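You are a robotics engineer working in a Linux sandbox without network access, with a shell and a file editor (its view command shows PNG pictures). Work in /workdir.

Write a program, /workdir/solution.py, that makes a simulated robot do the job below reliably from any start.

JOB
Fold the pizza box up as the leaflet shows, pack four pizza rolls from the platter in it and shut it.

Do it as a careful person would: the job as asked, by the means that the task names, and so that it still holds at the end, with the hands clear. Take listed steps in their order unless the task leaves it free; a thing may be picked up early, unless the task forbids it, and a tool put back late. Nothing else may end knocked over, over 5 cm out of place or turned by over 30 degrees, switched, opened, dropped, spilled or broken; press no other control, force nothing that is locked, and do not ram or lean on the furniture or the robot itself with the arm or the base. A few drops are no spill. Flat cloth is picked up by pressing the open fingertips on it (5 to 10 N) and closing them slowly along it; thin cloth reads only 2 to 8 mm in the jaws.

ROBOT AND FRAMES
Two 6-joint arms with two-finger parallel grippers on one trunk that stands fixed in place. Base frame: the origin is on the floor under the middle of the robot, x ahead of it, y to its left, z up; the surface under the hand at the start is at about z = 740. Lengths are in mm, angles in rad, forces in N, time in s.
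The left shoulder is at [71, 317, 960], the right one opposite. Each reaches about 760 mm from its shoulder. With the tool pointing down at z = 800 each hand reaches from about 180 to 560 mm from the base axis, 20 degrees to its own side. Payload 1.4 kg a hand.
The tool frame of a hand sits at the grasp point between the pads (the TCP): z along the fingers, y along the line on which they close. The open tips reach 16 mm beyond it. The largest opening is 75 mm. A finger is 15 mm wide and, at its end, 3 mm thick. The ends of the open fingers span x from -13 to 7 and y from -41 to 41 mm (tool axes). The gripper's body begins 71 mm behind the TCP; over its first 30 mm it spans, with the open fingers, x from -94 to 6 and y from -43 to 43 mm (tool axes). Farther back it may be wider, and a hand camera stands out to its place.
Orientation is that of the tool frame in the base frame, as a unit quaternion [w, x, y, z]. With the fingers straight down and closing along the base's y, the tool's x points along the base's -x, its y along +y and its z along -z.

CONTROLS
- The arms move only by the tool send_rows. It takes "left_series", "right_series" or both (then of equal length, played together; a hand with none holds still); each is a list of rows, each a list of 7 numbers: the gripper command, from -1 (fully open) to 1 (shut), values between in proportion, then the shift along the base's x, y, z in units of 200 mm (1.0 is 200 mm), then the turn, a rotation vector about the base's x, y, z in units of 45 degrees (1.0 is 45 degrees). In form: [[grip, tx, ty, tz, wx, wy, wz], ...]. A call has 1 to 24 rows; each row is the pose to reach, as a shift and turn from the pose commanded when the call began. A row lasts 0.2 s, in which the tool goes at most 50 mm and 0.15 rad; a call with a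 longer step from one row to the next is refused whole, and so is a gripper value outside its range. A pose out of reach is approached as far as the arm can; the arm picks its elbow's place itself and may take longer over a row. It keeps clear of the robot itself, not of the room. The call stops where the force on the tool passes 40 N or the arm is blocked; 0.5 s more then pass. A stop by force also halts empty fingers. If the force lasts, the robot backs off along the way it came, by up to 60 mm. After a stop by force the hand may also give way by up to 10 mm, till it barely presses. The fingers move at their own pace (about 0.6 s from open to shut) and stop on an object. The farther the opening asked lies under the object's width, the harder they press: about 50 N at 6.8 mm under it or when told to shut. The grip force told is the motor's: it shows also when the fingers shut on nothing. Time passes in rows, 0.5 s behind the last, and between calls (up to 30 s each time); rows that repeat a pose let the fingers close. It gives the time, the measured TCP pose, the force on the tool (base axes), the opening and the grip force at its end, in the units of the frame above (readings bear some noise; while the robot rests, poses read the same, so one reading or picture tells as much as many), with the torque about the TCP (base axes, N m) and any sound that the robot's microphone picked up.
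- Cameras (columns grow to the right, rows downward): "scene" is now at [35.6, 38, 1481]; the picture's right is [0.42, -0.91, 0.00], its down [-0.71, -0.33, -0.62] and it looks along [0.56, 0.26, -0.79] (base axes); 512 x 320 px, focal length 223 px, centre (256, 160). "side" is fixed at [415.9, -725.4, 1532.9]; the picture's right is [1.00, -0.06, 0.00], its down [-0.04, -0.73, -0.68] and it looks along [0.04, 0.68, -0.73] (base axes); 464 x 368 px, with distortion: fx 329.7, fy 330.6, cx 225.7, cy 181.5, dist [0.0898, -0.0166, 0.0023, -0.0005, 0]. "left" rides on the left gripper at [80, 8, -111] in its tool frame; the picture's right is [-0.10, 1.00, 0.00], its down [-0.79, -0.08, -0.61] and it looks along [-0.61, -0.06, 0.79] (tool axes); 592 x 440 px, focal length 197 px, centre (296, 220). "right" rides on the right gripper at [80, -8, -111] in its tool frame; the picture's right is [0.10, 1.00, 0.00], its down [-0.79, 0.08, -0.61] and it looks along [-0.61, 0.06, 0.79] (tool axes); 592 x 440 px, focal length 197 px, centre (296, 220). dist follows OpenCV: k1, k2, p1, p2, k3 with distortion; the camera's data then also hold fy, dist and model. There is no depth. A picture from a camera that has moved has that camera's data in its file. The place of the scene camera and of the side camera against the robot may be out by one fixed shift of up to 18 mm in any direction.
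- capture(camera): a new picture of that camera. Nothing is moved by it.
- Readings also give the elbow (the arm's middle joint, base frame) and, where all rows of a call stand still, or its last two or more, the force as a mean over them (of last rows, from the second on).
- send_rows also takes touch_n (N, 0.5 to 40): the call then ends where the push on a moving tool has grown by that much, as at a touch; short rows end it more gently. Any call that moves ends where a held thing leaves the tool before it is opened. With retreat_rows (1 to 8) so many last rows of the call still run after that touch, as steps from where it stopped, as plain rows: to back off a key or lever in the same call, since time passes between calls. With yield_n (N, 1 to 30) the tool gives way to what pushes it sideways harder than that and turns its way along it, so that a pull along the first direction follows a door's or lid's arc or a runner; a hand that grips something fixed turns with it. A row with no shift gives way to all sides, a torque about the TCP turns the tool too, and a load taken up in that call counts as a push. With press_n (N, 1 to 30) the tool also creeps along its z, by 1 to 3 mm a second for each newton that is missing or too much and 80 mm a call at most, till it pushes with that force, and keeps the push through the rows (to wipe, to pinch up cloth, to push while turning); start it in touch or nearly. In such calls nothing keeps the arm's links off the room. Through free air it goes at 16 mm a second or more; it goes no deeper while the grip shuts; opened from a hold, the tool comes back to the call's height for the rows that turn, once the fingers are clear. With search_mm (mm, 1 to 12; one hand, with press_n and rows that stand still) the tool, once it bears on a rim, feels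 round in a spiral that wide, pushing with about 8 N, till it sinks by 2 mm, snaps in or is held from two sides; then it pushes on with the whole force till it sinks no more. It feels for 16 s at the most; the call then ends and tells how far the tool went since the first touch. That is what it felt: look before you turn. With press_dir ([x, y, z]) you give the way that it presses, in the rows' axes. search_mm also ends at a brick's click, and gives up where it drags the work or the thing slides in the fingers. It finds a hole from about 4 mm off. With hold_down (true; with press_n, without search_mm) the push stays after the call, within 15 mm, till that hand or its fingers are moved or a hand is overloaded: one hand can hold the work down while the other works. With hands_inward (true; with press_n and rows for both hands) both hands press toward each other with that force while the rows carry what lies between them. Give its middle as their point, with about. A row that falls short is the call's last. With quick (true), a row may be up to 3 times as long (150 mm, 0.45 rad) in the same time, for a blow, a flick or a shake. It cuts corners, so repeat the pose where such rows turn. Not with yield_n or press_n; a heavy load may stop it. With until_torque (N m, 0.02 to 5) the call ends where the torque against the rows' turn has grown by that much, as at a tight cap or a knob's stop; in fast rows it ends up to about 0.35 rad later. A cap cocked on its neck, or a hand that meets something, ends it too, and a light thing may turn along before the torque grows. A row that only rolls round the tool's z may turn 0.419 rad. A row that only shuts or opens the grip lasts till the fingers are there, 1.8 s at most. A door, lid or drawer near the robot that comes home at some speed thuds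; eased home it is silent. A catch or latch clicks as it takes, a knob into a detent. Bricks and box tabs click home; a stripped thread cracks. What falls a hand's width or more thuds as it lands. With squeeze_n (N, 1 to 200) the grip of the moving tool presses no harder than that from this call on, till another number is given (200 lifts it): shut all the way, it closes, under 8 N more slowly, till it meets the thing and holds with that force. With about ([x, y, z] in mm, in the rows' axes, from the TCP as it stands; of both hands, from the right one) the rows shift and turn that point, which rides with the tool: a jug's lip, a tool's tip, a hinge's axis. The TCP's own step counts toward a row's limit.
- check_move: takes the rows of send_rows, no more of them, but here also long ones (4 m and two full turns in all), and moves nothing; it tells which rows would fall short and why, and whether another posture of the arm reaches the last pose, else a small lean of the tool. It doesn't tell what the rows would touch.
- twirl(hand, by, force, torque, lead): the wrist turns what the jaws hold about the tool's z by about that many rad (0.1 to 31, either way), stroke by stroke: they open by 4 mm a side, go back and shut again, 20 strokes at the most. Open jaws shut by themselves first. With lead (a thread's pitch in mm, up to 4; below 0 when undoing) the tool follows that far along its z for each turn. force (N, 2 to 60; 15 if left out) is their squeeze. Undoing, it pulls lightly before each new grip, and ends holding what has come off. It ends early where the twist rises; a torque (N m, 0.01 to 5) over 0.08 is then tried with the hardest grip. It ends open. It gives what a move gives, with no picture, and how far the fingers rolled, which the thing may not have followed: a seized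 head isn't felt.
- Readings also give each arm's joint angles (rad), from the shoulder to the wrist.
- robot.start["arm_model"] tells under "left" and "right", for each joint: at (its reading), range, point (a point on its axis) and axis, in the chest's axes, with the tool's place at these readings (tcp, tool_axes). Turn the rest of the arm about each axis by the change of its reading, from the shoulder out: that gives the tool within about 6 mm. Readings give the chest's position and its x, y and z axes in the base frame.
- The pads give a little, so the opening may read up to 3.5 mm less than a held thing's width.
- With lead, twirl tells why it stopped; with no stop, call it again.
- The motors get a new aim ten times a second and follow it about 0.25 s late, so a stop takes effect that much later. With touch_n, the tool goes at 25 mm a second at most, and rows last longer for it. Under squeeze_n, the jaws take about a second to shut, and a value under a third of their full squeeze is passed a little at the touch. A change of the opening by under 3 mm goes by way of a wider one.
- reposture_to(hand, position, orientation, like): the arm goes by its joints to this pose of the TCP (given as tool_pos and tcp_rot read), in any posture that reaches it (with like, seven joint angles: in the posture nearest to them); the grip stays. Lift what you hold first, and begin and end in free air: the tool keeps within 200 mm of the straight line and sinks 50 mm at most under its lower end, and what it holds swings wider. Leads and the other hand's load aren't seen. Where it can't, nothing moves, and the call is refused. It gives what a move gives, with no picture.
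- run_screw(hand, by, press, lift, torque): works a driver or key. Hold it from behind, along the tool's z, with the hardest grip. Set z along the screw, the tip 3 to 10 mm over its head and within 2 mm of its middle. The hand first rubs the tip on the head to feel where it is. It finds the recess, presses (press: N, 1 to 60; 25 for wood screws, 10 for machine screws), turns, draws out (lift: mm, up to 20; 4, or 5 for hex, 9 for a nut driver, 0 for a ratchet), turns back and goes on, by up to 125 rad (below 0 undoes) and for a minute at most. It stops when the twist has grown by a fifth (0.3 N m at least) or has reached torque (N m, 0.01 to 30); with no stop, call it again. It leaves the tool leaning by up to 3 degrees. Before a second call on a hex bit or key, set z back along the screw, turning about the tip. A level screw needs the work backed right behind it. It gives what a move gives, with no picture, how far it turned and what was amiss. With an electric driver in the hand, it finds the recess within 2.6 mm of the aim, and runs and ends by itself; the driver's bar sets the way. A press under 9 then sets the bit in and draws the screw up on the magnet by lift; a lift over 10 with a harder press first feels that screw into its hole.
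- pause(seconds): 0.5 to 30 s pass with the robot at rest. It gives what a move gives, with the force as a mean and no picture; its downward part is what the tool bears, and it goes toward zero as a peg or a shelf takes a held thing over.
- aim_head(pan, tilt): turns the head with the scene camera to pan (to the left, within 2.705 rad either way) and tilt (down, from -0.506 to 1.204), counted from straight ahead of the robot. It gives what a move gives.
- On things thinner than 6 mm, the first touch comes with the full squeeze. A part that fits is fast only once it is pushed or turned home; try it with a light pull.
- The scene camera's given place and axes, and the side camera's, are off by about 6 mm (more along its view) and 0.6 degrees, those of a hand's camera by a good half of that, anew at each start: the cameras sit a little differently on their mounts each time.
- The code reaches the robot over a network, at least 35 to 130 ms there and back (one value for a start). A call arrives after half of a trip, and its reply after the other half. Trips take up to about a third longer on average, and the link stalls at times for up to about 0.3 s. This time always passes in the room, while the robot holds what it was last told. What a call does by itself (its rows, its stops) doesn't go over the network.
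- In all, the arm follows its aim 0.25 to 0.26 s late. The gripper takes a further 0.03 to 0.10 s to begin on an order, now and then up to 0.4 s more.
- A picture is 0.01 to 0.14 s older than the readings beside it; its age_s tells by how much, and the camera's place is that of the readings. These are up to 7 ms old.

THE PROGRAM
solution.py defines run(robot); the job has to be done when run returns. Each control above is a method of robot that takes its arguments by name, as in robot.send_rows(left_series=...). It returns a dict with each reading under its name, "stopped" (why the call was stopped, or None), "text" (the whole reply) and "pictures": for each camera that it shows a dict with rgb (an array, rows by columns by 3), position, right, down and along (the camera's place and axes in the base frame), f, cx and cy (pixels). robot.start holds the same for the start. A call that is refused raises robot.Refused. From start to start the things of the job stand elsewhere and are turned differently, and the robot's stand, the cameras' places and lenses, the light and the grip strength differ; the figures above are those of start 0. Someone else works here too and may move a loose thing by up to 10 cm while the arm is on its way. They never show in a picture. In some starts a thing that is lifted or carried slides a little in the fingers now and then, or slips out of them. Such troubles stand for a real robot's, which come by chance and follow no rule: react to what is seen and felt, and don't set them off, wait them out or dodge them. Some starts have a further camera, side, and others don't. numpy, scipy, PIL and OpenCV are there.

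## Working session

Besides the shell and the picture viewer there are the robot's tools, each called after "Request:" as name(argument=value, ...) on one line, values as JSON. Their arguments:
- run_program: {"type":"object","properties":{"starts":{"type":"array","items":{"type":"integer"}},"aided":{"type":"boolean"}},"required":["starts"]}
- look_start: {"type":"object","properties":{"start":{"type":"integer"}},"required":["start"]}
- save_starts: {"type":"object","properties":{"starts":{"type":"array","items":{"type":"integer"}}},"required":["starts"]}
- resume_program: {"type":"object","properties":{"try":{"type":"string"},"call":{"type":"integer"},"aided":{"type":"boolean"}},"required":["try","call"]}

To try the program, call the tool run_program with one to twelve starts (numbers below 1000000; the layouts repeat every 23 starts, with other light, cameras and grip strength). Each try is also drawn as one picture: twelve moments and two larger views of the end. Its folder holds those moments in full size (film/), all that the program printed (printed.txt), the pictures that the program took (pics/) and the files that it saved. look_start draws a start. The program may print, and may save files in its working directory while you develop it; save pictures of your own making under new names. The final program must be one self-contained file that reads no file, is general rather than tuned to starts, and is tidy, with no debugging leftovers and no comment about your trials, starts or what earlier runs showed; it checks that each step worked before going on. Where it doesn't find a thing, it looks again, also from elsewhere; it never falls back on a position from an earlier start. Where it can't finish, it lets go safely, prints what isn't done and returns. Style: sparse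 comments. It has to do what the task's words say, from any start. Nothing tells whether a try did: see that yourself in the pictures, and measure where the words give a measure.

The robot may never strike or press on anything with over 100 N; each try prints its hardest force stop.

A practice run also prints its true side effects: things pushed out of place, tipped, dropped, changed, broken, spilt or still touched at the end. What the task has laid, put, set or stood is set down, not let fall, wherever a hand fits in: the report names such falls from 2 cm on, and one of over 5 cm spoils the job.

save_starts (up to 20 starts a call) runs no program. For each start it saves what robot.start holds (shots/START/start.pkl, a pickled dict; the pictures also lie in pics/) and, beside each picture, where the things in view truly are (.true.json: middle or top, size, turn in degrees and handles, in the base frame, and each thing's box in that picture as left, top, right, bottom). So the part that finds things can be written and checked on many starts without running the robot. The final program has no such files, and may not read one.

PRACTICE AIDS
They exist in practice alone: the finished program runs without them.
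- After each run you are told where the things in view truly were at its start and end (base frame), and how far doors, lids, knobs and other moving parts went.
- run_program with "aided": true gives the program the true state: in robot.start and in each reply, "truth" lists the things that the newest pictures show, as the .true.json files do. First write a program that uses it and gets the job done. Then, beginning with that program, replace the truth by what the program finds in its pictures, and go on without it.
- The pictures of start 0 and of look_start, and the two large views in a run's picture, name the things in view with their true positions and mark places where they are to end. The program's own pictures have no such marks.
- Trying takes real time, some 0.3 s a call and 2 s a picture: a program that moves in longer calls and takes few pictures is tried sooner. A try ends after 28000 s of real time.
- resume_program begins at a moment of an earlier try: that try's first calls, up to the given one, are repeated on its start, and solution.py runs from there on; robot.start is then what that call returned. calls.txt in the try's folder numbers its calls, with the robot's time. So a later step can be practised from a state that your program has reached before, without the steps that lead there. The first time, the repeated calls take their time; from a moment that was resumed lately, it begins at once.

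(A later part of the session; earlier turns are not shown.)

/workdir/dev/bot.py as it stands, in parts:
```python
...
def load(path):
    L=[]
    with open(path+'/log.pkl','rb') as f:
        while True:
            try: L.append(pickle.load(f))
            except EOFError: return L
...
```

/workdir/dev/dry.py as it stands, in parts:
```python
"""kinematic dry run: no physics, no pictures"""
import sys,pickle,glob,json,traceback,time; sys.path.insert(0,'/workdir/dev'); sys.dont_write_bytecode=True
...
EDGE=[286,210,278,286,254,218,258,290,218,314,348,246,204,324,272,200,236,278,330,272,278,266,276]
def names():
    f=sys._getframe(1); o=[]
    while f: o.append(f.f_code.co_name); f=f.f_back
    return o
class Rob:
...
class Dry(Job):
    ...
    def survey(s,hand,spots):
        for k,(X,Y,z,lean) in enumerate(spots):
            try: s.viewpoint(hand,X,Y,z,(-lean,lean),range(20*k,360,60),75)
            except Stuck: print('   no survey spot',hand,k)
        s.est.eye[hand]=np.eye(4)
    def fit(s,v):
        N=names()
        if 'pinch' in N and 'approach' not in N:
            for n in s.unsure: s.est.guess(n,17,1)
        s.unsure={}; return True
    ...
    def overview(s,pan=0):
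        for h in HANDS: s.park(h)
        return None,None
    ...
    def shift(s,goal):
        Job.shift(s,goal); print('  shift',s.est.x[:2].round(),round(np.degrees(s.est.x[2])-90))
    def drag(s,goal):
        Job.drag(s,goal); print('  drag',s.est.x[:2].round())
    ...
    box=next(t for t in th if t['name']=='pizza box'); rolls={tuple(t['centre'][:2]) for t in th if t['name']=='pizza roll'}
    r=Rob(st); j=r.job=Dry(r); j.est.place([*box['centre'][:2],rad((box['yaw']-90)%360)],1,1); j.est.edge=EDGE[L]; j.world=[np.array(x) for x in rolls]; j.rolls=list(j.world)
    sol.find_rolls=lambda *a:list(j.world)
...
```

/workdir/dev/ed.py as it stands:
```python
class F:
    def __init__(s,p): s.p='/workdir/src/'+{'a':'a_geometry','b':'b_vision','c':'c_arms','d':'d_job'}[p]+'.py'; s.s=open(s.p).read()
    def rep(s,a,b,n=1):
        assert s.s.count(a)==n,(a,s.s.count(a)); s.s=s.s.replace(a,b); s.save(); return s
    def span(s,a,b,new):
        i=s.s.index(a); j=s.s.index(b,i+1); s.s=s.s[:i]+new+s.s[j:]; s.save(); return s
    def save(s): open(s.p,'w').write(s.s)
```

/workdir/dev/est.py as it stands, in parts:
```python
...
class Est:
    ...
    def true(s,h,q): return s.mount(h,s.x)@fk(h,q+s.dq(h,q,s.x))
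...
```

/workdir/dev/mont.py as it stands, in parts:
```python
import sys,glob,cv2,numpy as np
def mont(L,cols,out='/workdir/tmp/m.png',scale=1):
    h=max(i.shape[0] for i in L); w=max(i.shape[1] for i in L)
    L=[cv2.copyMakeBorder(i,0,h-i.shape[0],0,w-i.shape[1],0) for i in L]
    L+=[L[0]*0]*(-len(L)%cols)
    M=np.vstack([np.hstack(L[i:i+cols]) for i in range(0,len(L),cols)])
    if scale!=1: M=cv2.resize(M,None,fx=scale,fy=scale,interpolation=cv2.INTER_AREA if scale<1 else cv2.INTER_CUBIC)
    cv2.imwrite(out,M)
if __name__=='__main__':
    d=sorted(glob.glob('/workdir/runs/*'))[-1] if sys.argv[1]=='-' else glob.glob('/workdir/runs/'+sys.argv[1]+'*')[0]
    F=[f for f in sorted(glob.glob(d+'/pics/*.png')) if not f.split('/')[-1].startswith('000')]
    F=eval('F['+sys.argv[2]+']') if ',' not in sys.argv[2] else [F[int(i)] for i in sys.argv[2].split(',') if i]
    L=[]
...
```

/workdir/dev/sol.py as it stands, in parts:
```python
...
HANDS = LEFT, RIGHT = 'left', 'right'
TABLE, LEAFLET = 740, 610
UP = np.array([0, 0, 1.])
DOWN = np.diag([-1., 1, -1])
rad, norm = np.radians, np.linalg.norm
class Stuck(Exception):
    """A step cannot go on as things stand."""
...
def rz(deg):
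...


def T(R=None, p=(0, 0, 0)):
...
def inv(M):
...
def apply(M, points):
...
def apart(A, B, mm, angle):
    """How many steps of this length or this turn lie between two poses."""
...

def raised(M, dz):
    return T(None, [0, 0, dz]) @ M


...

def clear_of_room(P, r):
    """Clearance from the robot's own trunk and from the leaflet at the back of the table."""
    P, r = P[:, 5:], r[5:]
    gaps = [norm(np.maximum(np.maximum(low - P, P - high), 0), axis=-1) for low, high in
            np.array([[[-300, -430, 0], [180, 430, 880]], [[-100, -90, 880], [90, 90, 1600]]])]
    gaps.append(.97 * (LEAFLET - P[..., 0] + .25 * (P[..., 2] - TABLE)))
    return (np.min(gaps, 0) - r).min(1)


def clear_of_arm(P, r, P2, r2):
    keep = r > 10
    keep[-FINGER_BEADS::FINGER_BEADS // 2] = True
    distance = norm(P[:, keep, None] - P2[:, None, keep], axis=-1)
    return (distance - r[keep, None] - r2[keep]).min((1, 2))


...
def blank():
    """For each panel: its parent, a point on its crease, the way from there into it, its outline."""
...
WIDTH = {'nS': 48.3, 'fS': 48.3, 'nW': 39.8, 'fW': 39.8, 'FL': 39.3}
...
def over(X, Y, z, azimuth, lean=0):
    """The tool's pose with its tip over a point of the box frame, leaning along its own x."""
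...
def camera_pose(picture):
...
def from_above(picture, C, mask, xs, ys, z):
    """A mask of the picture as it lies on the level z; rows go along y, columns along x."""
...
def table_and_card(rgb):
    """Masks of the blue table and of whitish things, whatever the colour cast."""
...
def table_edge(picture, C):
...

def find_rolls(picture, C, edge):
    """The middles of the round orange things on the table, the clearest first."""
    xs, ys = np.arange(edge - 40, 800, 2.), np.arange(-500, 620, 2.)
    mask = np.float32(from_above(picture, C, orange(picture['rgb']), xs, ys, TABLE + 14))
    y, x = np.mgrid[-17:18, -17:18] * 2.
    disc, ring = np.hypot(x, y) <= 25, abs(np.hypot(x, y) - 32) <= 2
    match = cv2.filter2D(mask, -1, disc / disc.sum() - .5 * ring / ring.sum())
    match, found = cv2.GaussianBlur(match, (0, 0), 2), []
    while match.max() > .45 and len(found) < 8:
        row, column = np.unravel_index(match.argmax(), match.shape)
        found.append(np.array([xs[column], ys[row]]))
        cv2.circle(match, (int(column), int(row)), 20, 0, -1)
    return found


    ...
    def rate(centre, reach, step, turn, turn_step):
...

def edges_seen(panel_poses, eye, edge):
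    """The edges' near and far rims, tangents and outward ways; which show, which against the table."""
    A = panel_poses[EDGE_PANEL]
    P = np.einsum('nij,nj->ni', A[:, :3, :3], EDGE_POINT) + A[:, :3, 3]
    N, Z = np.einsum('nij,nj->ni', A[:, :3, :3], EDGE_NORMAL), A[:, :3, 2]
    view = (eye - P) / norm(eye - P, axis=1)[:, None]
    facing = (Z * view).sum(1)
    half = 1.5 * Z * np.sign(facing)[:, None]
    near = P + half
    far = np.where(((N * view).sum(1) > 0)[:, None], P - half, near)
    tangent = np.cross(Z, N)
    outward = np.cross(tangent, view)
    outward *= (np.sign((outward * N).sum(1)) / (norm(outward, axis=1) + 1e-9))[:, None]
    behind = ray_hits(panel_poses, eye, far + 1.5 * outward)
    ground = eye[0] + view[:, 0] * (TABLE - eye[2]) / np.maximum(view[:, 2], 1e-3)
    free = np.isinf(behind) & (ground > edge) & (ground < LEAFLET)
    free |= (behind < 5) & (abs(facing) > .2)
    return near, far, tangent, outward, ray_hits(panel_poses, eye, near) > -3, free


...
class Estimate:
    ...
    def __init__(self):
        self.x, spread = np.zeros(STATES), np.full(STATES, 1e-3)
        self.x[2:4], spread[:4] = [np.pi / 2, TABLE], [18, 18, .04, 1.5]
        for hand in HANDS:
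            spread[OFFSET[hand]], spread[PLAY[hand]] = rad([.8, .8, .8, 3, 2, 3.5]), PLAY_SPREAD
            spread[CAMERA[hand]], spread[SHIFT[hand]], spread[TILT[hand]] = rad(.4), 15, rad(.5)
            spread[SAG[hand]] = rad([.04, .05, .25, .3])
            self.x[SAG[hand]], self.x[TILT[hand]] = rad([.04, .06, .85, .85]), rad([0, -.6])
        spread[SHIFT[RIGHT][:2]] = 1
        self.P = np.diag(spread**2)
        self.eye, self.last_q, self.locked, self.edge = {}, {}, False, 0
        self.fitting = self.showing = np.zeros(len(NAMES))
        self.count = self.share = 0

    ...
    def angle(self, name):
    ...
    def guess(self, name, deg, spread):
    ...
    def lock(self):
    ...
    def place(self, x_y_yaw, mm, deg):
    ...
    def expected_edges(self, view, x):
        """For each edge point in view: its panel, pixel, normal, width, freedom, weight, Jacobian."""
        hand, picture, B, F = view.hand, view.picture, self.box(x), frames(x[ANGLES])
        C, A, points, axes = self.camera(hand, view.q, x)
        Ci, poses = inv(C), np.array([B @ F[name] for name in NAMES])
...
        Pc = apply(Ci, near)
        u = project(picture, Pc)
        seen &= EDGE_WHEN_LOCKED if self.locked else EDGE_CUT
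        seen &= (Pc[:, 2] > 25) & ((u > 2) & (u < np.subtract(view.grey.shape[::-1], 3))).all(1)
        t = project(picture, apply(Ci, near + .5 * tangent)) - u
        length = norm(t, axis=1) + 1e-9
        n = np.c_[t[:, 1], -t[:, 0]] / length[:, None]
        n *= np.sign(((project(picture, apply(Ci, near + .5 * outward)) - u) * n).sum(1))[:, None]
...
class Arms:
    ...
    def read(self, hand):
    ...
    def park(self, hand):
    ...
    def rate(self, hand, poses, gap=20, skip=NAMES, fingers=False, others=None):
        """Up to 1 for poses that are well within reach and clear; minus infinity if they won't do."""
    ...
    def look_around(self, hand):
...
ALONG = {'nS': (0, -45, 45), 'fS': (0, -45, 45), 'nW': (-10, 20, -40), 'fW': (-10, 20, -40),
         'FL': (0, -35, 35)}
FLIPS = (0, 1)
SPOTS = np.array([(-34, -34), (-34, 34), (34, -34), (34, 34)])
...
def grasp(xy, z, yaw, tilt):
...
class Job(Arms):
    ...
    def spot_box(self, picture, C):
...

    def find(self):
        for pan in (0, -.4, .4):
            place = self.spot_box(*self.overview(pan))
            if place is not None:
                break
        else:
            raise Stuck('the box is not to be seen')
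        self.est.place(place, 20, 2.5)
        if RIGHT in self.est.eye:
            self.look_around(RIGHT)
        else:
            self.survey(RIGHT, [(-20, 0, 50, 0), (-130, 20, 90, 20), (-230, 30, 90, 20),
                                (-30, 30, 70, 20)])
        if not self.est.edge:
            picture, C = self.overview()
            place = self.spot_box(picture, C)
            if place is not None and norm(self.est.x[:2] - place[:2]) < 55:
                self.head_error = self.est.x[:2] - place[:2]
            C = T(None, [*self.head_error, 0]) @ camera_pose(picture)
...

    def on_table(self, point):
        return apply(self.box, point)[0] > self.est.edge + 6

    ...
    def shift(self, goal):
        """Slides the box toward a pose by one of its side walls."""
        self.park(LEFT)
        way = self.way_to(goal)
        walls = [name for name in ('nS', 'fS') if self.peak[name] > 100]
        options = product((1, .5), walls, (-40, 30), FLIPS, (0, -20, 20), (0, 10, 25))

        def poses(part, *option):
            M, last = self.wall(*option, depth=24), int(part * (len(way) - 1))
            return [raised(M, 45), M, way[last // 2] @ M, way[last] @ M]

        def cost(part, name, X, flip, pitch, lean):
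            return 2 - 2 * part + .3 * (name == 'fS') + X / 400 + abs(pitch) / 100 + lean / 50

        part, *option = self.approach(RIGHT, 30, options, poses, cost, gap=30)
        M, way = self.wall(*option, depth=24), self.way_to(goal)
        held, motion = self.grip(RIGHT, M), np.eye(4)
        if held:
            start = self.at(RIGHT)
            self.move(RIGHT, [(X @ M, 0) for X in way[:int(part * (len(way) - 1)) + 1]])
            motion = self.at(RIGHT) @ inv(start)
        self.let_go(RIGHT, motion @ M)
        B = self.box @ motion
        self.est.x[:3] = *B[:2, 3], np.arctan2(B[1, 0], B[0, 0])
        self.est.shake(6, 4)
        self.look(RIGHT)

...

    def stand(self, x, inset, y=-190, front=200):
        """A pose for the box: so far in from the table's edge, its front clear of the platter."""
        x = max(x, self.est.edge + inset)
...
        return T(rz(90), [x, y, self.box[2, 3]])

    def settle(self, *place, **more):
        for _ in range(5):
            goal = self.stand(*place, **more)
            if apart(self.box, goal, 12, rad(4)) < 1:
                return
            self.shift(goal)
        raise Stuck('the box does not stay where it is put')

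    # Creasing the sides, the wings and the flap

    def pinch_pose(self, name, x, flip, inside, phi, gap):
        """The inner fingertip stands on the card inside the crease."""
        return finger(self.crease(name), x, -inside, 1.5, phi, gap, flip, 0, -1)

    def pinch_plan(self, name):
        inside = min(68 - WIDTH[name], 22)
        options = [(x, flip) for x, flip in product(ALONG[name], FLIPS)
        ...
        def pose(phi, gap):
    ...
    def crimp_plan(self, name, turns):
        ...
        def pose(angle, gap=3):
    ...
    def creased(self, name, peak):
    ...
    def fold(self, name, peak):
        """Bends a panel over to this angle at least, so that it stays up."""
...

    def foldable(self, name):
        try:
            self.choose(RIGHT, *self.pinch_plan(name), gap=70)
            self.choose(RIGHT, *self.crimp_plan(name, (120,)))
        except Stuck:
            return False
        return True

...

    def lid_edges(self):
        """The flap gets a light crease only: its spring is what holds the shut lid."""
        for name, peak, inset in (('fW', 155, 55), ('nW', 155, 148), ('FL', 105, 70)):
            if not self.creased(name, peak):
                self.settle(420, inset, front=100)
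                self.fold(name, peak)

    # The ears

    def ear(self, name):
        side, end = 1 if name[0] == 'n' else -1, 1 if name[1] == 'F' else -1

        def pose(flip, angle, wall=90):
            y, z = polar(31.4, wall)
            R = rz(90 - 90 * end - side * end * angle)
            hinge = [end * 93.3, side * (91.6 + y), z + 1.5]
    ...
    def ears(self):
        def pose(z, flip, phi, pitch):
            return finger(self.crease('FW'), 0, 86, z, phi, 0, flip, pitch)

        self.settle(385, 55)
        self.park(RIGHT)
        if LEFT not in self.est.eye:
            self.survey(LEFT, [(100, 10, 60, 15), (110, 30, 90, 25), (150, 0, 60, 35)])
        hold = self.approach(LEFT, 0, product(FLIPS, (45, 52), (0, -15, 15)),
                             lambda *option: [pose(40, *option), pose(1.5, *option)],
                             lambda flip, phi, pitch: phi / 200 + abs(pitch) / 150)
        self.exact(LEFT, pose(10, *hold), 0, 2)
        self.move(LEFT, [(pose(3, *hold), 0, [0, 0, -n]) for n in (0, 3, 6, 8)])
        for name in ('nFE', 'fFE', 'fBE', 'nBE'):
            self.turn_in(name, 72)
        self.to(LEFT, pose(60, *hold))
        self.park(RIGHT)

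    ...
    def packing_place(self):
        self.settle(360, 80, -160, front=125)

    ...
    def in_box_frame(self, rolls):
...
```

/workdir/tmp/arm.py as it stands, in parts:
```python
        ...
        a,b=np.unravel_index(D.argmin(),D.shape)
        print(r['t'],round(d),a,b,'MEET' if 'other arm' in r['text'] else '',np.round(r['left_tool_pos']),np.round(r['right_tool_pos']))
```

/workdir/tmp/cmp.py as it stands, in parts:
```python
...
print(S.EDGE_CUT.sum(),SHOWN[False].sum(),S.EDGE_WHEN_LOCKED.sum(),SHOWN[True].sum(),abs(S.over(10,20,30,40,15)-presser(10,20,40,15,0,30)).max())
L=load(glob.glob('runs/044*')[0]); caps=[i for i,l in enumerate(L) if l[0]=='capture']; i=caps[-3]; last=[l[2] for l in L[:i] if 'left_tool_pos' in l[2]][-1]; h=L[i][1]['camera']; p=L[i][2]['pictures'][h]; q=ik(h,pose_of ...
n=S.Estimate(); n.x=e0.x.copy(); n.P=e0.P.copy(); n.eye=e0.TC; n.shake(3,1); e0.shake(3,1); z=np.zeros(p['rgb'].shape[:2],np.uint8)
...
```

```bash
cd /workdir; cat > tmp/f2.py <<'EOF'
import sys; sys.argv=['x']; sys.path.insert(0,'/workdir/dev')
from dry import *
st=pickle.load(open(f'/workdir/shots/1/start.pkl','rb'))
r=Rob(st); j=r.job=Dry(r); j.est.place([385,-182,rad(90)],1,1); j.overview()
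def best(options,poses,cost=None,**room):
    s=[(j.rate(RIGHT,poses(*o),**room),o) for o in options]; return max(s)
def sq(name):
    inside=min(68-WIDTH[name]*np.cos(rad(65))-1.5,40)
    def poses(*o):
        M=j.pinch_pose(name,*o,inside,95,75); return [raised(M,60),M,j.pinch_pose(name,*o,inside,122,50)]
    return product(ALONG[name],FLIPS),poses
f=lambda v:'  .' if v==-np.inf else f'{int(v*10):3d}'
for name in ('fS','nS','fW','nW','FL'):
    print(name,'pinch | crimp | squeeze;  x=',list(range(340,521,20)))
    for y in (-120,-155,-190,-225,-260):
        rows=['','','']
        for x in range(340,521,20):
            j.est.place([x,y,rad(90)],1,1); j.est.guess(name,17,1)
            rows[0]+=f(best(*j.pinch_plan(name),gap=70)[0]); rows[1]+=f(best(*j.crimp_plan(name,(105,) if name=='FL' else (120,)))[0]); rows[2]+=f(best(*sq(name),gap=70)[0])
        print(y,' |'.join(rows))
EOF
OMP_NUM_THREADS=1 python3 tmp/f2.py
```

```text
fS pinch | crimp | squeeze;  x= [340, 360, 380, 400, 420, 440, 460, 480, 500, 520]
-120   9  9  9  9  3  .  .  .  .  . |  9  9  8-11  .  .  .  .  .  . |  9  9  9  9  9  9  9-12  .  .
-155   9  9  9  9  3  .  .  .  .  . |  9  9  9-11  .  .  .  .  .  . |  9  9  9  9  9  9  9-11  .  .
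-190   9  9  9  9  3  .  .  .  .  . |  9  9  9-10  .  .  .  .  .  . |  9  9  9  9  9  9  9-11  .  .
-225   9  9  9  9  3  .  .  .  .  . |  9  9  9-10  .  .  .  .  .  . |  9  9  9  9  9  9  9  .  .  .
-260   9  9  9  9  3  .  .  .  .  . |  9  9  9-10  .  .  .  .  .  . |  9  9  9  9  9  9  9-12  .  .
nS pinch | crimp | squeeze;  x= [340, 360, 380, 400, 420, 440, 460, 480, 500, 520]
-120   .  8  9  9  9  9  8  7  5  1 |  .  .  6  9  7  4  4  1  .  . |  9  9  9  9  7  6  3  0  .  .
-155   .  8  9  9  9  9  9  9  6  2 |  .  .  6  9  8  7  4  1  .  . |  9  9  9  9  9  7  4  1  .  .
-190   .  8  9  9  9  9  9  9  6  3 |  .  .  7  9  9  8  5  2  .  . |  9  9  9  9  9  7  4  1  .  .
-225   .  8  9  9  9  9  9  9  6  3 |  .  .  7  9  9  8  5  2  .  . |  9  9  9  9  9  7  4  1  .  .
-260   .  9  9  9  9  9  9  9  6  3 |  .  .  7  9  9  8  5  2  .  . |  9  9  9  9  9  8  5  1  .  .
fW pinch | crimp | squeeze;  x= [340, 360, 380, 400, 420, 440, 460, 480, 500, 520]
-120   9  9  9  9  7  .  .  .  .  . |  9  9  9  6  .  .  .  .  .  . |  9  9  9  9  9  9  9  0  .  .
-155   9  9  9  9  7  .  .  .  .  . |  9  9  9  6  .  .  .  .  .  . |  9  9  9  9  9  9  9  1  .  .
-190   9  9  9  9  7  .  .  .  .  . |  9  9  9  7  .  .  .  .  .  . |  9  9  9  9  9  9  9  1  .  .
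-225   9  9  9  9  7  .  .  .  .  . |  9  9  9  7  .  .  .  .  .  . |  9  9  9  9  9  9  9  1  .  .
-260   9  9  9  8  7  .  .  .  .  . |  9  9  6  7  .  .  .  .  .  . |  9  9  9  9  9  9  9  1  .  .
nW pinch | crimp | squeeze;  x= [340, 360, 380, 400, 420, 440, 460, 480, 500, 520]
-120   0  9  9  9  9  9  9  8  5  2 |  .  2  9  9  9  8  5  2  .  . |  9  9  9  9  9  7  4  1  .  .
-155   1  9  9  9  9  9  9  8  5  2 |  .  4  9  9  9  8  5  2  .  . |  9  9  9  9  9  7  4  1  .  .
-190   9  9  9  9  9  9  9  8  5  1 |  7  9  9  9  8  8  5  2  .  . |  9  9  9  9  9  7  4  .  .  .
-225   9  9  9  9  9  9  7  7  4  . |  7  9  9  9  7  4  4  1  .  . |  9  9  9  9  6  6  3  .  .  .
-260   9  9  9  9  9  8  5  3  3  . |  9  9  9  8  5  2  0  .  .  . |  9  9  9  7  4  3  2  .  .  .
FL pinch | crimp | squeeze;  x= [340, 360, 380, 400, 420, 440, 460, 480, 500, 520]
-120   9  9  9  9  9  9  9  9  9  6 |  9  9  9  9  9  9  9  9  9  2 |  9  9  9  9  9  9  9  9  9  8
-155   9  9  9  9  9  9  9  9  8  0 |  9  9  9  9  9  9  9  9  3  . |  9  9  9  9  9  9  9  9  9  7
-190   9  9  9  9  9  9  9  8  1  . |  9  9  9  9  9  9  9  2  .  . |  9  9  9  9  9  9  9  9  9  2
-225   9  9  9  9  9  9  7  1  .  . |  9  9  9  9  9  7  1  .  .  . |  9  9  9  9  9  9  9  9  4  .
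-260   9  9  9  9  9  5  .  .  .  . |  9  9  9  9  4  .  .  .  .  . |  9  9  9  9  9  9  9  4  .  .
```

```bash
cd /workdir; cat > tmp/f3.py <<'EOF'
import sys; sys.argv=['x']; sys.path.insert(0,'/workdir/dev')
from dry import *
from mont import mont
L=[]
for l in (1,3,7,9,10,12,15,17,18,21,0,13):
    st=pickle.load(open(f'/workdir/shots/{l}/start.pkl','rb')); p=st['pictures']['scene']; C=camera_pose(p)
    xs,ys=np.arange(150,950,2.5),np.arange(-650,500,2.5)
    im=np.dstack([from_above(p,C,p['rgb'][...,c],xs,ys,740) for c in (2,1,0)])[::-1].copy()
    for x,c in((EDGE[l],(0,255,0)),(610,(0,0,255)),(EDGE[l]+400,(0,255,255))): cv2.line(im,(int((x-150)/2.5),0),(int((x-150)/2.5),500),c,1)
    cv2.putText(im,str(l),(3,14),0,.5,(0,255,255),1); L.append(im)
mont(L,6,scale=.8)
EOF
python3 tmp/f3.py
```

```text
(no output)
```

View /workdir/tmp/m.png

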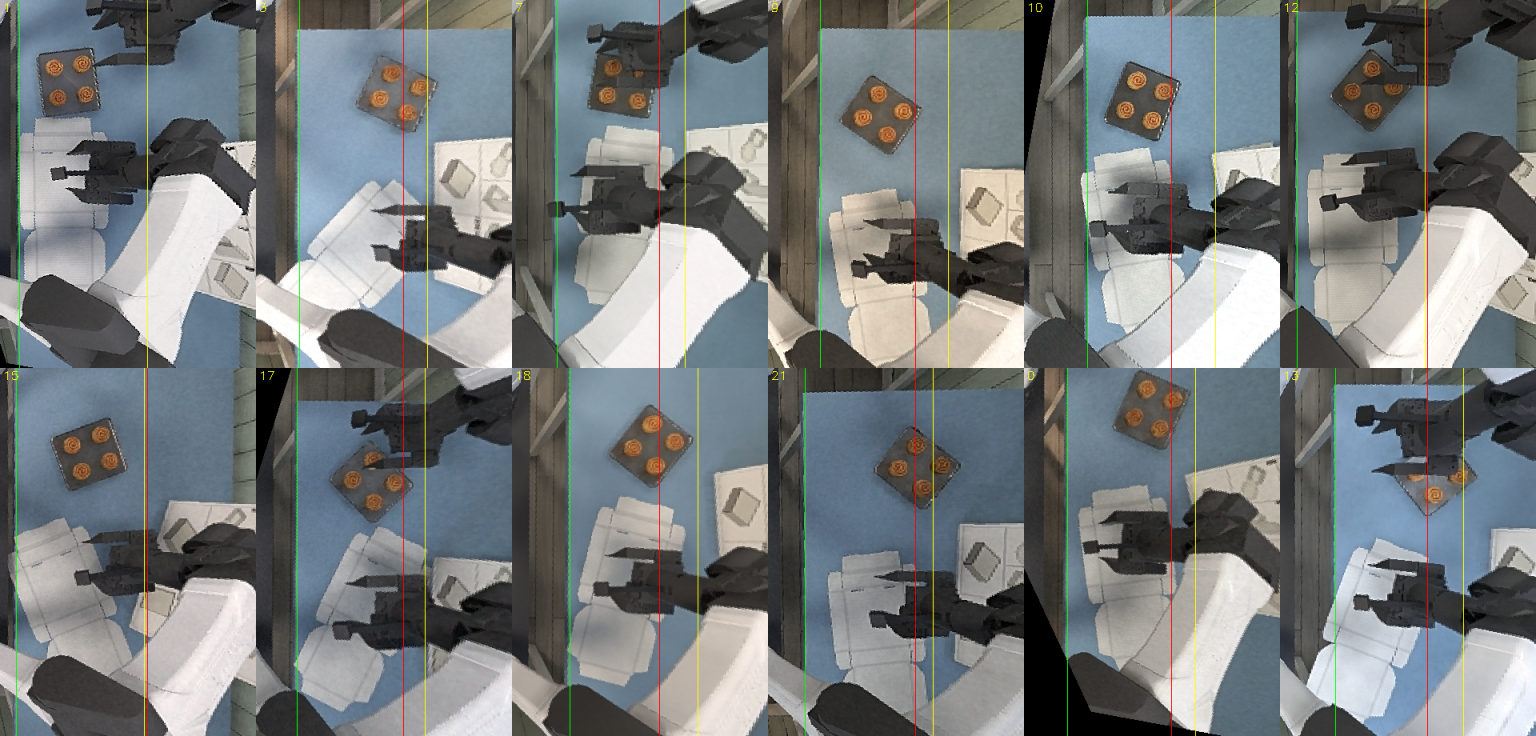

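```bash
cd /workdir; cat > tmp/f4.py <<'EOF'
import sys,glob,pickle; sys.path.insert(0,'/workdir/dev')
from bot import load
import numpy as np
seen={}
for d in sorted(glob.glob('runs/*')):
    try:
        f=open(d+'/log.pkl','rb'); L=[pickle.load(f)]; last=L[0][2]
        for k in range(12):
            n,kw,r=pickle.load(f)
            if 'left_tool_pos' in r: last=r
            if n=='capture' and kw['camera']=='scene' and abs(last['right_tool_pos'][1]+610)<40:
                seen[d.split('start')[1]]=(r['pictures']['scene'],{k:v for k,v in last.items() if k!='pictures'},L[0][2].get('truth')); break
    except Exception as e: pass
print(list(seen)); pickle.dump(seen,open('tmp/over.pkl','wb'))
from sol import *
from mont import mont
L=[]
for k,(p,last,th) in seen.items():
    C=camera_pose(p); xs,ys=np.arange(150,950,2.5),np.arange(-750,500,2.5)
    im=np.dstack([from_above(p,C,p['rgb'][...,c],xs,ys,740) for c in (2,1,0)])[::-1].copy()
    t,c=table_and_card(p['rgb']); m=np.dstack([from_above(p,C,a,xs,ys,740)*255 for a in (t,c,c)])[::-1].copy()
    cv2.putText(im,str(k),(3,14),0,.5,(0,255,255),1); L+=[im,m]
mont(L,6,scale=.8)
EOF
python3 tmp/f4.py
```

```text
['24']
```

View /workdir/tmp/m.png

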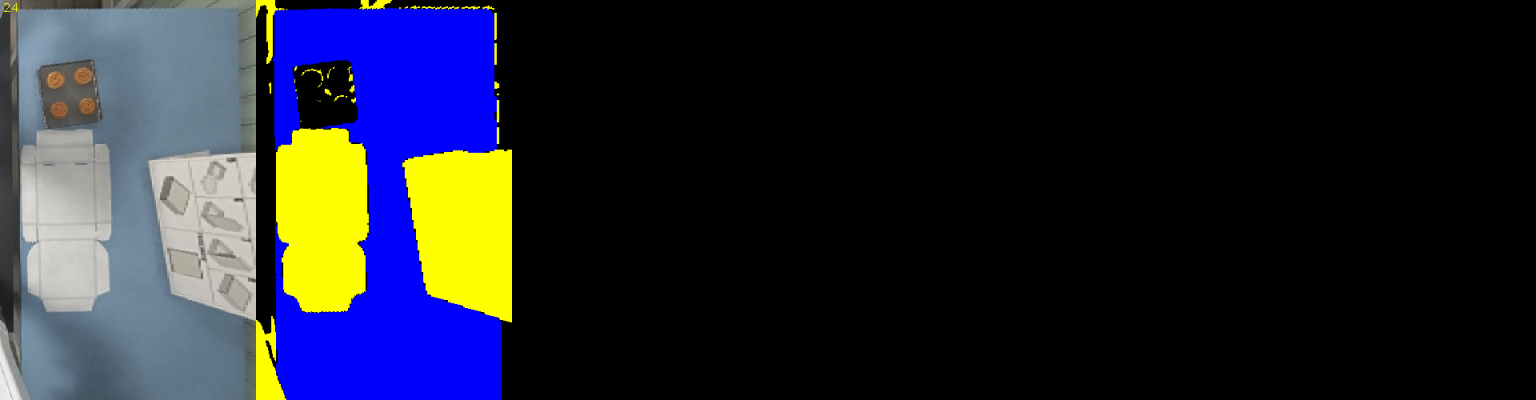

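```bash
cd /workdir; python3 - <<'EOF'
import sys; sys.path.insert(0,'dev')
from ed import F
a=F('a')
a.rep("TABLE, LEAFLET = 740, 610\n","TABLE = 740\n")
a.span("def clear_of_room(P, r):","def clear_of_arm",'''def clear_of_room(P, r, leaflet):
    """Clearance from the robot's own trunk and from the leaflet, which leans back from its foot."""
    P, r = P[:, 5:], r[5:]
    gaps = [norm(np.maximum(np.maximum(low - P, P - high), 0), axis=-1) for low, high in
            np.array([[[-300, -430, 0], [180, 430, 880]], [[-100, -90, 880], [90, 90, 1600]]])]
    for x, y in leaflet:
        gaps.append(np.hypot(np.maximum(.97 * (x - P[..., 0] + .25 * (P[..., 2] - TABLE)), 0),
                             np.maximum(abs(P[..., 1] - y) - 20, 0)))
    return (np.min(gaps, 0) - r).min(1)


''')
b=F('b')
b.rep("def find_rolls(",'''def leaflet_foot(picture, C, edge, box):
    """Points along the near edge of what stands white behind the blank."""
    xs, ys = np.arange(edge + 250, 1000, 4.), np.arange(-700, 500, 4.)
    X, Y, _ = apply(inv(box), np.stack(np.meshgrid(xs, ys, [TABLE]), -1)[:, :, 0]).transpose(2, 0, 1)
    white = from_above(picture, C, table_and_card(picture['rgb'])[1], xs, ys, TABLE)
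    white[(X > -385) & (X < 215) & (abs(Y) < 155)] = 0
    white = cv2.morphologyEx(white, cv2.MORPH_OPEN, np.ones((13, 13)))
    bands = white.reshape(-1, 10, len(xs)).any(1)
    return [(xs[band.argmax()], y) for band, y in zip(bands, ys[5::10]) if band.any()]


def find_rolls(''')
b.rep("def edges_seen(panel_poses, eye, edge):","def edges_seen(panel_poses, eye, edge, back):")
b.rep("(ground < LEAFLET)","(ground < back)")
b.rep("near, far, tangent, outward, seen, free = edges_seen(poses, C[:3, 3], self.edge)",
"back = min(self.leaflet, default=[np.inf])[0]\n        near, far, tangent, outward, seen, free = edges_seen(poses, C[:3, 3], self.edge, back)")
b.rep("self.eye, self.last_q, self.locked, self.edge = {}, {}, False, 0","self.eye, self.last_q, self.locked, self.edge, self.leaflet = {}, {}, False, 0, []")
c=F('c')
c.rep("clear_of_room(P, r)","clear_of_room(P, r, self.est.leaflet)")
d=F('d')
d.span("    def find(self):","    def on_table",'''    def read_room(self, picture, C):
        self.est.edge = table_edge(picture, C)
        self.est.leaflet = leaflet_foot(picture, C, self.est.edge, self.box)
        self.rolls = find_rolls(picture, C, self.est.edge)

    def find(self):
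        for pan in (0, -.4, .4):
            picture, C = self.overview(pan)
            place = self.spot_box(picture, C)
            if place is not None:
                break
        else:
            raise Stuck('the box is not to be seen')
        self.est.place(place, 20, 2.5)
        if RIGHT in self.est.eye:
            self.look_around(RIGHT)
            return
        self.read_room(picture, C)
        self.survey(RIGHT, [(-20, 0, 50, 0), (-130, 20, 90, 20), (-230, 30, 90, 20),
                            (-30, 30, 70, 20)])
        picture, C = self.overview()
        place = self.spot_box(picture, C)
        if place is not None and norm(self.est.x[:2] - place[:2]) < 55:
            self.head_error = self.est.x[:2] - place[:2]
            self.read_room(picture, T(None, [*self.head_error, 0]) @ C)

''')
d.span("    def stand(self","    # Creasing the sides",'''    def stand(self, x, y=-190, front=200):
        """A pose for the box near x and y: safely on the table, its front clear of the platter."""
        x = max(x, self.est.edge + 55)
        y = min([y] + [b - 76 - front for a, b in self.rolls if abs(a - x) < 165 and b > 0])
        return T(rz(90), [x, y, self.box[2, 3]])

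    def settle(self, goal):
        for _ in range(5):
            if apart(self.box, goal, 12, rad(4)) < 1:
                return
            self.shift(goal)
        raise Stuck('the box does not stay where it is put')

''')
d.span("    def foldable(self","    # The ears",'''    def ease(self, name, box):
        """How well the fingers would get at a panel with the box at this pose."""
        def best(options, poses, _, **room):
            return max((self.rate(RIGHT, poses(*o), **room) for o in options), default=-np.inf)

        kept, self.est = self.est, copy.deepcopy(self.est)
        self.est.place(x_y_yaw(box), 1, 1)
        rates = [best(*self.crimp_plan(name, (105 if name == 'FL' else 120,)))]
        if self.est.angle(name) < 15:
            rates.append(best(*self.pinch_plan(name), gap=70))
        self.est = kept
        return min(rates)

    def best_stand(self, name):
        """Where to put the box for folding this panel."""
        goals = [self.stand(x, y, 100 if self.est.locked else 200)
                 for x, y in product(range(340, 530, 10), (-190, -160))]
        rates = np.reshape([min(self.ease(name, goal), .8) for goal in goals], (-1, 2))
        rates = np.maximum(rates, -1)
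        rates[1:-1] = (rates[:-2] + 2 * rates[1:-1] + rates[2:]) / 4
        away = [abs(goal[0, 3] - 385) + abs(goal[1, 3] + 190) for goal in goals]
        return goals[np.argmax(rates.ravel() - np.divide(away, 1000))]

    def fold_at_ease(self, name, peak):
        if not self.creased(name, peak):
            self.park(LEFT)
            if self.ease(name, self.box) < .4:
                self.settle(self.best_stand(name))
            self.fold(name, peak)

    def sides(self):
        for _ in range(5):
            if self.creased('nS', 110) or self.creased('fS', 110):
                break
            rate, name = max((self.ease(name, self.box), name) for name in ('nS', 'fS'))
            if rate > .1:
                self.fold(name, 110)
            else:
                self.drag(self.best_stand('fS'))
        for name in sorted(('nS', 'fS'), key=self.est.angle):
            self.fold_at_ease(name, 140)

    def lid_edges(self):
        """The flap gets a light crease only: its spring is what holds the shut lid."""
        for name, peak in (('fW', 155), ('FL', 105), ('nW', 155)):
            self.fold_at_ease(name, peak)

''')
d.rep("self.settle(385, 55)","self.settle(self.stand(385))",2)
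d.rep("self.settle(360, 80, -160, front=125)","self.settle(self.stand(max(360, self.est.edge + 80), -160, 125))")
d.rep("""        B = self.box @ motion
        self.est.x[:3] = *B[:2, 3], np.arctan2(B[1, 0], B[0, 0])
""","""        self.est.x[:3] = x_y_yaw(self.box @ motion)
""")
F('a').rep("def raised(M, dz):",'''def x_y_yaw(M):
    return M[0, 3], M[1, 3], np.arctan2(M[1, 0], M[0, 0])


def raised(M, dz):''')
EOF
dev/mk; cat > tmp/f5.py <<'EOF'
import sys; sys.argv=['x']; sys.path.insert(0,'/workdir/dev')
from dry import *
p,last,th=pickle.load(open('tmp/over.pkl','rb'))['24']
print(np.array(leaflet_foot(p,camera_pose(p),230,T(rz(91),[383,-105,740]))).T)
out={}
for l in range(23):
    st=pickle.load(open(f'/workdir/shots/{l}/start.pkl','rb')); p=st['pictures']['scene']; C=camera_pose(p)
    th=[t for f in glob.glob(f'/workdir/shots/{l}/pics/*.true.json') for t in (lambda d:d if isinstance(d,list) else d.get('things',d.get('truth')))(json.load(open(f)))]
    box=next(t for t in th if t['name']=='pizza box'); r=Rob(st); j=Dry(r); pl=j.spot_box(p,C); err=np.array(box['centre'][:2])-pl[:2]
    F=leaflet_foot(p,T(None,[*err,0])@C,EDGE[l],T(rz(box['yaw']-90),box['centre'])); print(l,EDGE[l],err,' '.join(f'{x:.0f},{y:.0f}' for x,y in F if y>-330))
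EOF
python3 tmp/f5.py
```

```text
[[ 928.  808.  700.  676.  668.  660.  656.  648.  640.  632.  628.  620.  616.  616.  736.]
 [-520. -480. -440. -400. -360. -320. -280. -240. -200. -160. -120.  -80.  -40.    0.   40.]]Traceback (most recent call last):
  File "/workdir/tmp/f5.py", line 9, in <module>
    box=next(t for t in th if t['name']=='pizza box'); r=Rob(st); j=Dry(r); pl=j.spot_box(p,C); err=np.array(box['centre'][:2])-pl[:2]
                                                                                                                                ~~^^^^
TypeError: 'NoneType' object is not subscriptable
```

```bash
cd /workdir; sed -i 's/pl=j.spot_box(p,C); err=np.array(box\[.centre.\]\[:2\])-pl\[:2\]/pl=locate(p,j.arm_mask(p,HANDS),C,FLAT,(*box["centre"][:2],rad(box["yaw"]-90)),42,5)[0][1:]; err=np.array(box["centre"][:2])-pl[:2]/' tmp/f5.py; python3 tmp/f5.py | tail -23 | cut -c1-150
```

```text
0 286 [-14.  -8.] 640,-320 636,-280 628,-240 628,-200 628,-160 628,-120 648,-80 872,-40 860,0 848,40 808,80 640,120 640,160 708,200 896,240
1 210 [  8. -14.] 516,-320 540,-280 564,-240 588,-200 612,-160 628,-120 640,-80 736,-40 880,0 880,40
2 278 [-14.   6.] 604,-320 600,-280 592,-240 592,-200 596,-160 616,-120 836,-80 836,-40 832,0 764,40 720,80 720,120
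3 286 [-18.  -4.] 728,-320 760,-240 744,-200 688,-160 688,-120 688,-80 688,-40 688,0 688,40 820,80
4 254 [10.  0.] 696,-320 680,-280 680,-240 680,-200 680,-160 684,-120 696,-80 700,-40 708,0 720,40 724,80 784,120
5 218 [ -6. -28.] 620,-320 624,-280 628,-240 968,-80 640,-40 640,0 644,40 872,80 720,440 716,480
6 258 [ 4. -4.] 696,-320 696,-280 696,-240 920,-200 904,-160 904,-120 920,-80 884,-40 816,0 816,40
7 290 [32. -8.] 664,-320 668,-280 672,-240 680,-200 892,-160 892,-120 892,-80 868,-40 720,0 720,40 720,80 864,120 768,440 748,480
8 218 [ 0. -8.] 736,-280 736,-240 708,-200 668,-160 668,-120 668,-80 672,-40 676,0 688,40 696,80 844,440 820,480
9 314 [  4. -18.] 964,-320 752,-280 752,-240 752,-200 752,-160 752,-120 752,-80 752,-40
10 348 [10.  6.] 690,-320 710,-280 738,-240 758,-80 754,-40 754,0 754,40
11 246 [18. -4.] 600,-320 600,-280 600,-240 620,-200 636,-160 660,-120 900,-80 900,-40
12 204 [ 18. -18.] 554,-320 574,-280 598,-240 610,-200 634,-160 918,-120 906,-80 906,-40 930,0
13 324 [-4.  6.] 722,-320 918,-160 802,-120 802,-80 802,-40 806,0 794,480
14 272 [ 0. -4.] 594,-320 602,-280 606,-240 614,-200 618,-160 626,-120 630,-80 690,-40 846,0 846,40 846,80 822,120 802,160 802,200 830,240
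15 200 [ 14. -18.] 578,-320 578,-280 586,-240 626,-200 754,-160 730,-40 686,0 686,40 694,80
16 236 [-18. -18.] 626,-320 626,-280 658,-160 658,-120 666,-80 666,-40 666,0 786,360 766,400 742,440 718,480
17 278 [-14.   0.] 692,-240 692,-200 692,-160 712,-120 732,-80 768,440 756,480
18 330 [-14.  20.] 696,-320 724,-280 732,-240 940,-80 780,-40 776,0 772,40 772,80 768,120 768,160 768,200 920,240
19 272 [-6. -8.] 694,-320 694,-280 710,-120 710,-80 630,-40 630,0 666,40 822,400 778,440 774,480
20 278 [-10. -18.] 672,-320 688,-280
21 266 [ -6. -18.] 736,-240 732,-200 732,-160 732,-120 736,-80 736,-40 740,0
22 276 [-6.  6.] 598,-320 598,-280 606,-240 626,-200 630,-160 634,-120 890,-80 866,-40 866,0 874,40 874,80
```

```bash
cd /workdir; python3 - <<'EOF'
p='dev/dry.py'; s=open(p).read()
s=s.replace("def names():","FOOT=[(720,660),(660,616),700,690,(680,708),(620,640),700,720,(736,676),752,754,660,640,802,690,(578,686),(626,666),(692,740),776,710,690,735,680]\ndef names():")
s=s.replace("j.est.edge=EDGE[L];","j.est.edge=EDGE[L]; a,b=np.broadcast_to(FOOT[L],2); j.est.leaflet=[(b+(a-b)*y/-320,y) for y in range(-400,41,40)];")
s=s.replace("for n in s.unsure: s.est.guess(n,17,1)","for n in s.unsure: s.est.guess(n,17,1)")
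open(p,'w').write(s)
EOF
export OMP_NUM_THREADS=1; timeout 500 python3 dev/dry.py -v 1 2>&1 | tail -n +6 | grep -v viewpoint
```

```text
   pinch r (0, 1) 0.93
   crimp r (45, 1, 84, 147) 0.54
   shift r (1, 'fS', -40, 1, 0, 0) 1.0
  shift [ 400. -190.] 0
   pinch r (0, 0) 0.97
   crimp r (0, 0, 84, 120) 1.0
   squeeze r (0, 0) 1.0
   shift r (1, 'nS', -40, 0, 0, 0) 1.0
  shift [ 385. -190.] 0
   ears l (0, 45, 0) 0.98
   ear r (0, 0, 162) 0.96
   ear r (1, 24, 162) 0.98
   ear r (1, 0, 162) 0.96
   ear r (0, 0, 162) 0.97
   roll_front l (0, -20) 0.89
   roll_front r (-66, 0, -15) 0.98
   press_tabs r (0,) 0.96
   pinch r (-10, 0) 0.98
   crimp r (20, 1, 84, 147) 0.91
   squeeze r (-10, 1) 0.99
   pinch r (0, 1) 0.98
   crimp r (0, 1, 75, 105) 0.99
   pinch r (-10, 1) 0.97
   crimp r (-10, 1, 75, 120) 0.99
   squeeze r (-10, 1) 0.99
   shift r (1, 'nS', -40, 0, 0, 0) 0.96
  shift [ 360. -160.] 0
   back_wall r (74, 25, 0, 30) 0.86
  carry [335.  29.] [-34 -34] (34, -135, -135)
  carry [345. -56.] [-34  34] (24, -90, -135)
  carry [428.  41.] [ 34 -34] (24, -135, -135)
  carry [438. -45.] [34 34] (12, -90, -135)
   swing_lid r (1, 15) 0.92
   swing_lid l (0, 0) 0.42
All done.
  calls 335 rows 1663 cpu 25
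```

```bash
cd /workdir; python3 - <<'EOF'
import sys; sys.path.insert(0,'dev')
from ed import F
d=F('d')
d.rep("range(340, 530, 10)","range(345, 530, 10)").rep("min(self.ease(name, goal), .8)","min(self.ease(name, goal), .6)")
d.rep("apart(self.box, goal, 12, rad(4))","apart(self.box, goal, 14, rad(4))")
EOF
dev/mk; export OMP_NUM_THREADS=1; (timeout 560 python3 dev/dry.py 0 2 3 4 5 6 7 8 9 10 11 > tmp/d1.txt 2>&1 & timeout 560 python3 dev/dry.py 12 13 14 15 16 17 18 19 20 21 22 > tmp/d2.txt 2>&1; wait); cat > dev/sq <<'EOF'
cat "$@" | tr -d '\n' | sed 's/layout/\nL/g; s/  */ /g; s/shift \[ */[/g' | cut -c1-520; echo
EOF
chmod +x dev/sq; dev/sq tmp/d1.txt tmp/d2.txt
```

```text
L 0 [451. -81.] 8 edge 286 rolls 4 [385. -190.] 0 [435. -190.] 0 [366. -160.] 0All done. calls 339 rows 1847 cpu 29
L 2 [ 414. -140.] 11 edge 278 rolls 4 [385. -190.] 0 [425. -190.] 0 [360. -160.] 0All done. calls 339 rows 1851 cpu 29
L 3 [ 484. -270.] -43 edge 286 rolls 4 [385. -190.] 0 [435. -190.] 0 [366. -160.] 0All done. calls 336 rows 1782 cpu 30
L 4 [ 438. -247.] -31 edge 254 rolls 4 [385. -193.] 0 [405. -190.] 0 [360. -160.] 0All done. calls 334 rows 1681 cpu 30
L 5 [ 442. -213.] -44 edge 218 rolls 4 [385. -190.] 0 [360. -160.] 0All done. calls 329 rows 1723 cpu 21
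L 6 [448. -66.] 19 edge 258 rolls 4 drag [ 420. -122.] [385. -190.] 0 [405. -190.] 0 [360. -160.] 0All done. calls 341 rows 1872 cpu 36
L 7 [ 534. -105.] -7 edge 290 rolls 4 drag [ 480. -136.] drag [ 425. -167.] [455. -190.] 0 [385. -190.] 0 [435. -190.] 0 [370. -160.] 0All done. calls 349 rows 1760 cpu 42
L 8 [ 403. -276.] 38 edge 218 rolls 4 [385. -190.] 0 [360. -160.] 0All done. calls 326 rows 1632 cpu 15
L 9 [ 496. -313.] 9 edge 314 rolls 4 drag [ 450. -271.] drag [ 404. -230.] [475. -212.] 0 [385. -212.] 0 [465. -190.] 0 [394. -160.] 0All done. calls 348 rows 1724 cpu 34
L 10 [ 496. -164.] 9 edge 348 rolls 4 drag [ 436. -181.] drag [ 413. -187.] drag [ 406. -189.] drag [ 404. -190.] drag [ 403. -190.] STUCK fold the sides up the place is out of reach choose:967<approach:975<shift:1206<settle:1247<fold_at_ease:1426<sides:1439Not done: fold the sides up, turn the ears in, lock the front wall, crease the wings and the flap, raise the back wall, pack the rolls, shut the lid. calls 28 rows 143 cpu 24
L 11 [ 427. -237.] 11 edge 246 rolls 4 [385. -190.] 0 [360. -160.] 0All done. calls 329 rows 1738 cpu 14
L 12 [ 390. -195.] 2 edge 204 rolls 4 [360. -160.] 0All done. calls 320 rows 1701 cpu 16
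L 13 [ 450. -240.] -21 edge 324 rolls 4 [385. -190.] 0 [475. -160.] 0 [404. -160.] 0 STUCK pack the rolls a roll is out of reach plan_carry:1657<carry:1671<pack:1719Not done: pack the rolls, shut the lid. calls 239 rows 1245 cpu 25
L 14 [479. -61.] -9 edge 272 rolls 4 drag [ 442. -112.] [385. -190.] 0 [415. -190.] 0 [360. -160.] 0All done. calls 341 rows 1804 cpu 36
L 15 [ 359. -200.] 21 edge 200 rolls 4 [385. -190.] 0 [360. -160.] 0All done. calls 325 rows 1582 cpu 17
L 16 [ 450. -257.] 11 edge 236 rolls 4 [385. -190.] 0 [360. -160.] 0All done. calls 329 rows 1753 cpu 23
L 17 [ 504. -207.] -26 edge 278 rolls 4 drag [ 442. -202.] [385. -197.] 0 [425. -190.] 0 [360. -160.] 0All done. calls 339 rows 1735 cpu 36
L 18 [503. -91.] -14 edge 330 rolls 4 drag [ 455. -131.] drag [ 407. -171.] [485. -190.] 0 crimp r (0, 1, 55, 120) 0.12 squeeze r (-45, 1) 0.11 [385. -190.] 0 [475. -160.] 0 [410. -160.] 0 STUCK pack the rolls a roll is out of reach plan_carry:1657<carry:1671<pack:1719Not done: pack the rolls, shut the lid. calls 255 rows 1340 cpu 39
L 19 [ 418. -198.] 33 edge 272 rolls 4 [385. -191.] 0 [415. -190.] 0 [360. -160.] 0All done. calls 335 rows 1737 cpu 30
L 20 [ 447. -263.] 15 edge 278 rolls 4 [385. -202.] 0 [425. -190.] 0 [360. -160.] 0All done. calls 336 rows 1770 cpu 30
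L 21 [ 479. -295.] 6 edge 266 rolls 4 [385. -190.] 0 [415. -190.] 0 [360. -160.] 0All done. calls 336 rows 1791 cpu 19
L 22 [445. -63.] -1 edge 276 rolls 4 drag [ 418. -120.] drag [ 395. -169.] [435. -190.] 0 [385. -190.] 0 [425. -190.] 0 [360. -160.] 0All done. calls 353 rows 1873 cpu 27
```

```bash
cd /workdir; cat > tmp/f6.py <<'EOF'
import sys; sys.argv=['x']; sys.path.insert(0,'/workdir/dev')
from dry import *
st=pickle.load(open(f'/workdir/shots/1/start.pkl','rb'))
r=Rob(st); j=r.job=Dry(r); j.est.place([385,-182,rad(90)],1,1); j.overview()
for n,a in dict(nS=89,fS=89,nBE=84,fBE=84,BW=40,nW=88,fW=88,FL=55).items(): j.est.guess(n,a,1)
j.est.lock()
f=lambda v:'  .' if v==-np.inf else f'{int(v*10):3d}'
def best(xy,tilt,gap): return max(j.rate(LEFT,[grasp(xy,z,yaw,tilt) for z in (13,78)],gap,['base'],True) for yaw in range(-180,180,15))
for x,y in ((360,-160),(404,-160),(428,-160),(404,-120),(428,-120),(428,-80),(428,-40)):
    j.est.place([x,y,rad(90)],1,1)
    print(x,y,' |'.join(''.join(f(best(s,t,58)) for t in (0,12,24,34,42)) for s in SPOTS))
for l in range(23):
    th=[t for f_ in glob.glob(f'/workdir/shots/{l}/pics/*.true.json') for t in (lambda d:d if isinstance(d,list) else d.get('things',d.get('truth')))(json.load(open(f_)))]
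    R=sorted({tuple(t['centre'][:2]) for t in th if t['name']=='pizza roll'},key=lambda p:-np.hypot(p[0]-60,p[1]-300))
    j.est.place([360,-160,rad(90)],1,1); xy=j.in_box_frame(R)
    print(l,EDGE[l],R[0],''.join(f(best(xy[0],t,72)) for t in (0,12,24,34,42)),'ymin',min(R,key=lambda p:p[1]))
EOF
OMP_NUM_THREADS=1 python3 tmp/f6.py
```

```text
360 -160   .  .  .  4-12 |  .  .  4  2-11 |  .  .  4  4  3 |  1  5  4  4  4
404 -160   .  .  .  .  . |  .  .  .  4  3 |  .  .  2  3  3 |  0  .  4  4  4
428 -160   .  .  .  .  . |  .  .  .  4  3 |  .  .  .  3  3 |  .  .  4  4  3
404 -120   .  .  .  3  0 |  .  .  4  4  4 |  .  .  4  3  3 |  1  5  4  4  4
428 -120   .  .  .  3  . |  .  .  4  4  4 |  .  .  4  3  3 |  1  4  4  4  3
428 -80   .  .  .  3  0 |  .  .  4  4  4 |  .  .  4  3  3 |  2  5  4  4  3
428 -40   .  .  4  3  0 |  5  5  4  4  4 |  5  4  4  3  3 |  5  5  4  4  3
0 286 (577.0, 384.0)   2  .  3  3  2 ymin (540.0, 298.0)
1 210 (416.0, 185.0)   5  5  4  4  3 ymin (331.0, 175.0)
2 278 (549.0, 230.0)   4  4  3  3  3 ymin (516.0, 142.0)
3 286 (625.0, 213.0)   .  .  1  2  2 ymin (588.0, 136.0)
4 254 (557.0, 120.0)   .  .  3  3  3 ymin (470.0, 83.0)
5 218 (525.0, 214.0)   4  4  3  3  3 ymin (500.0, 132.0)
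6 258 (640.0, 217.0)   .  .  .  2  2 ymin (564.0, 176.0)
7 290 (575.0, 261.0)   4  1  3  3  2 ymin (561.0, 176.0)
8 218 (481.0, 222.0)   5  4  4  3  3 ymin (439.0, 147.0)
9 314 (561.0, 135.0)   1  .  3  3  3 ymin (513.0, 64.0)
10 348 (584.0, 213.0)   .  .  3  3  2 ymin (550.0, 125.0)
11 246 (529.0, 170.0)   4  4  3  3  3 ymin (446.0, 126.0)
12 204 (506.0, 207.0)   5  4  3  3  3 ymin (444.0, 136.0)
13 324 (680.0, 165.0)   .  .  .  .  2 ymin (606.0, 106.0)
14 272 (519.0, 347.0)   4  4  3  3  3 ymin (513.0, 261.0)
15 200 (503.0, 188.0)   5  4  4  3  3 ymin (415.0, 156.0)
16 236 (475.0, 138.0)   5  4  4  3  3 ymin (383.0, 119.0)
17 278 (555.0, 140.0)   3  .  3  3  3 ymin (493.0, 79.0)
18 330 (624.0, 284.0)   .  .  3  2  2 ymin (566.0, 210.0)
19 272 (524.0, 163.0)   4  4  3  3  3 ymin (472.0, 85.0)
20 278 (537.0, 122.0)   4  4  3  3  3 ymin (465.0, 74.0)
21 266 (666.0, 165.0)   .  .  .  .  2 ymin (611.0, 99.0)
22 276 (583.0, 305.0)   1  .  3  3  2 ymin (505.0, 269.0)
```

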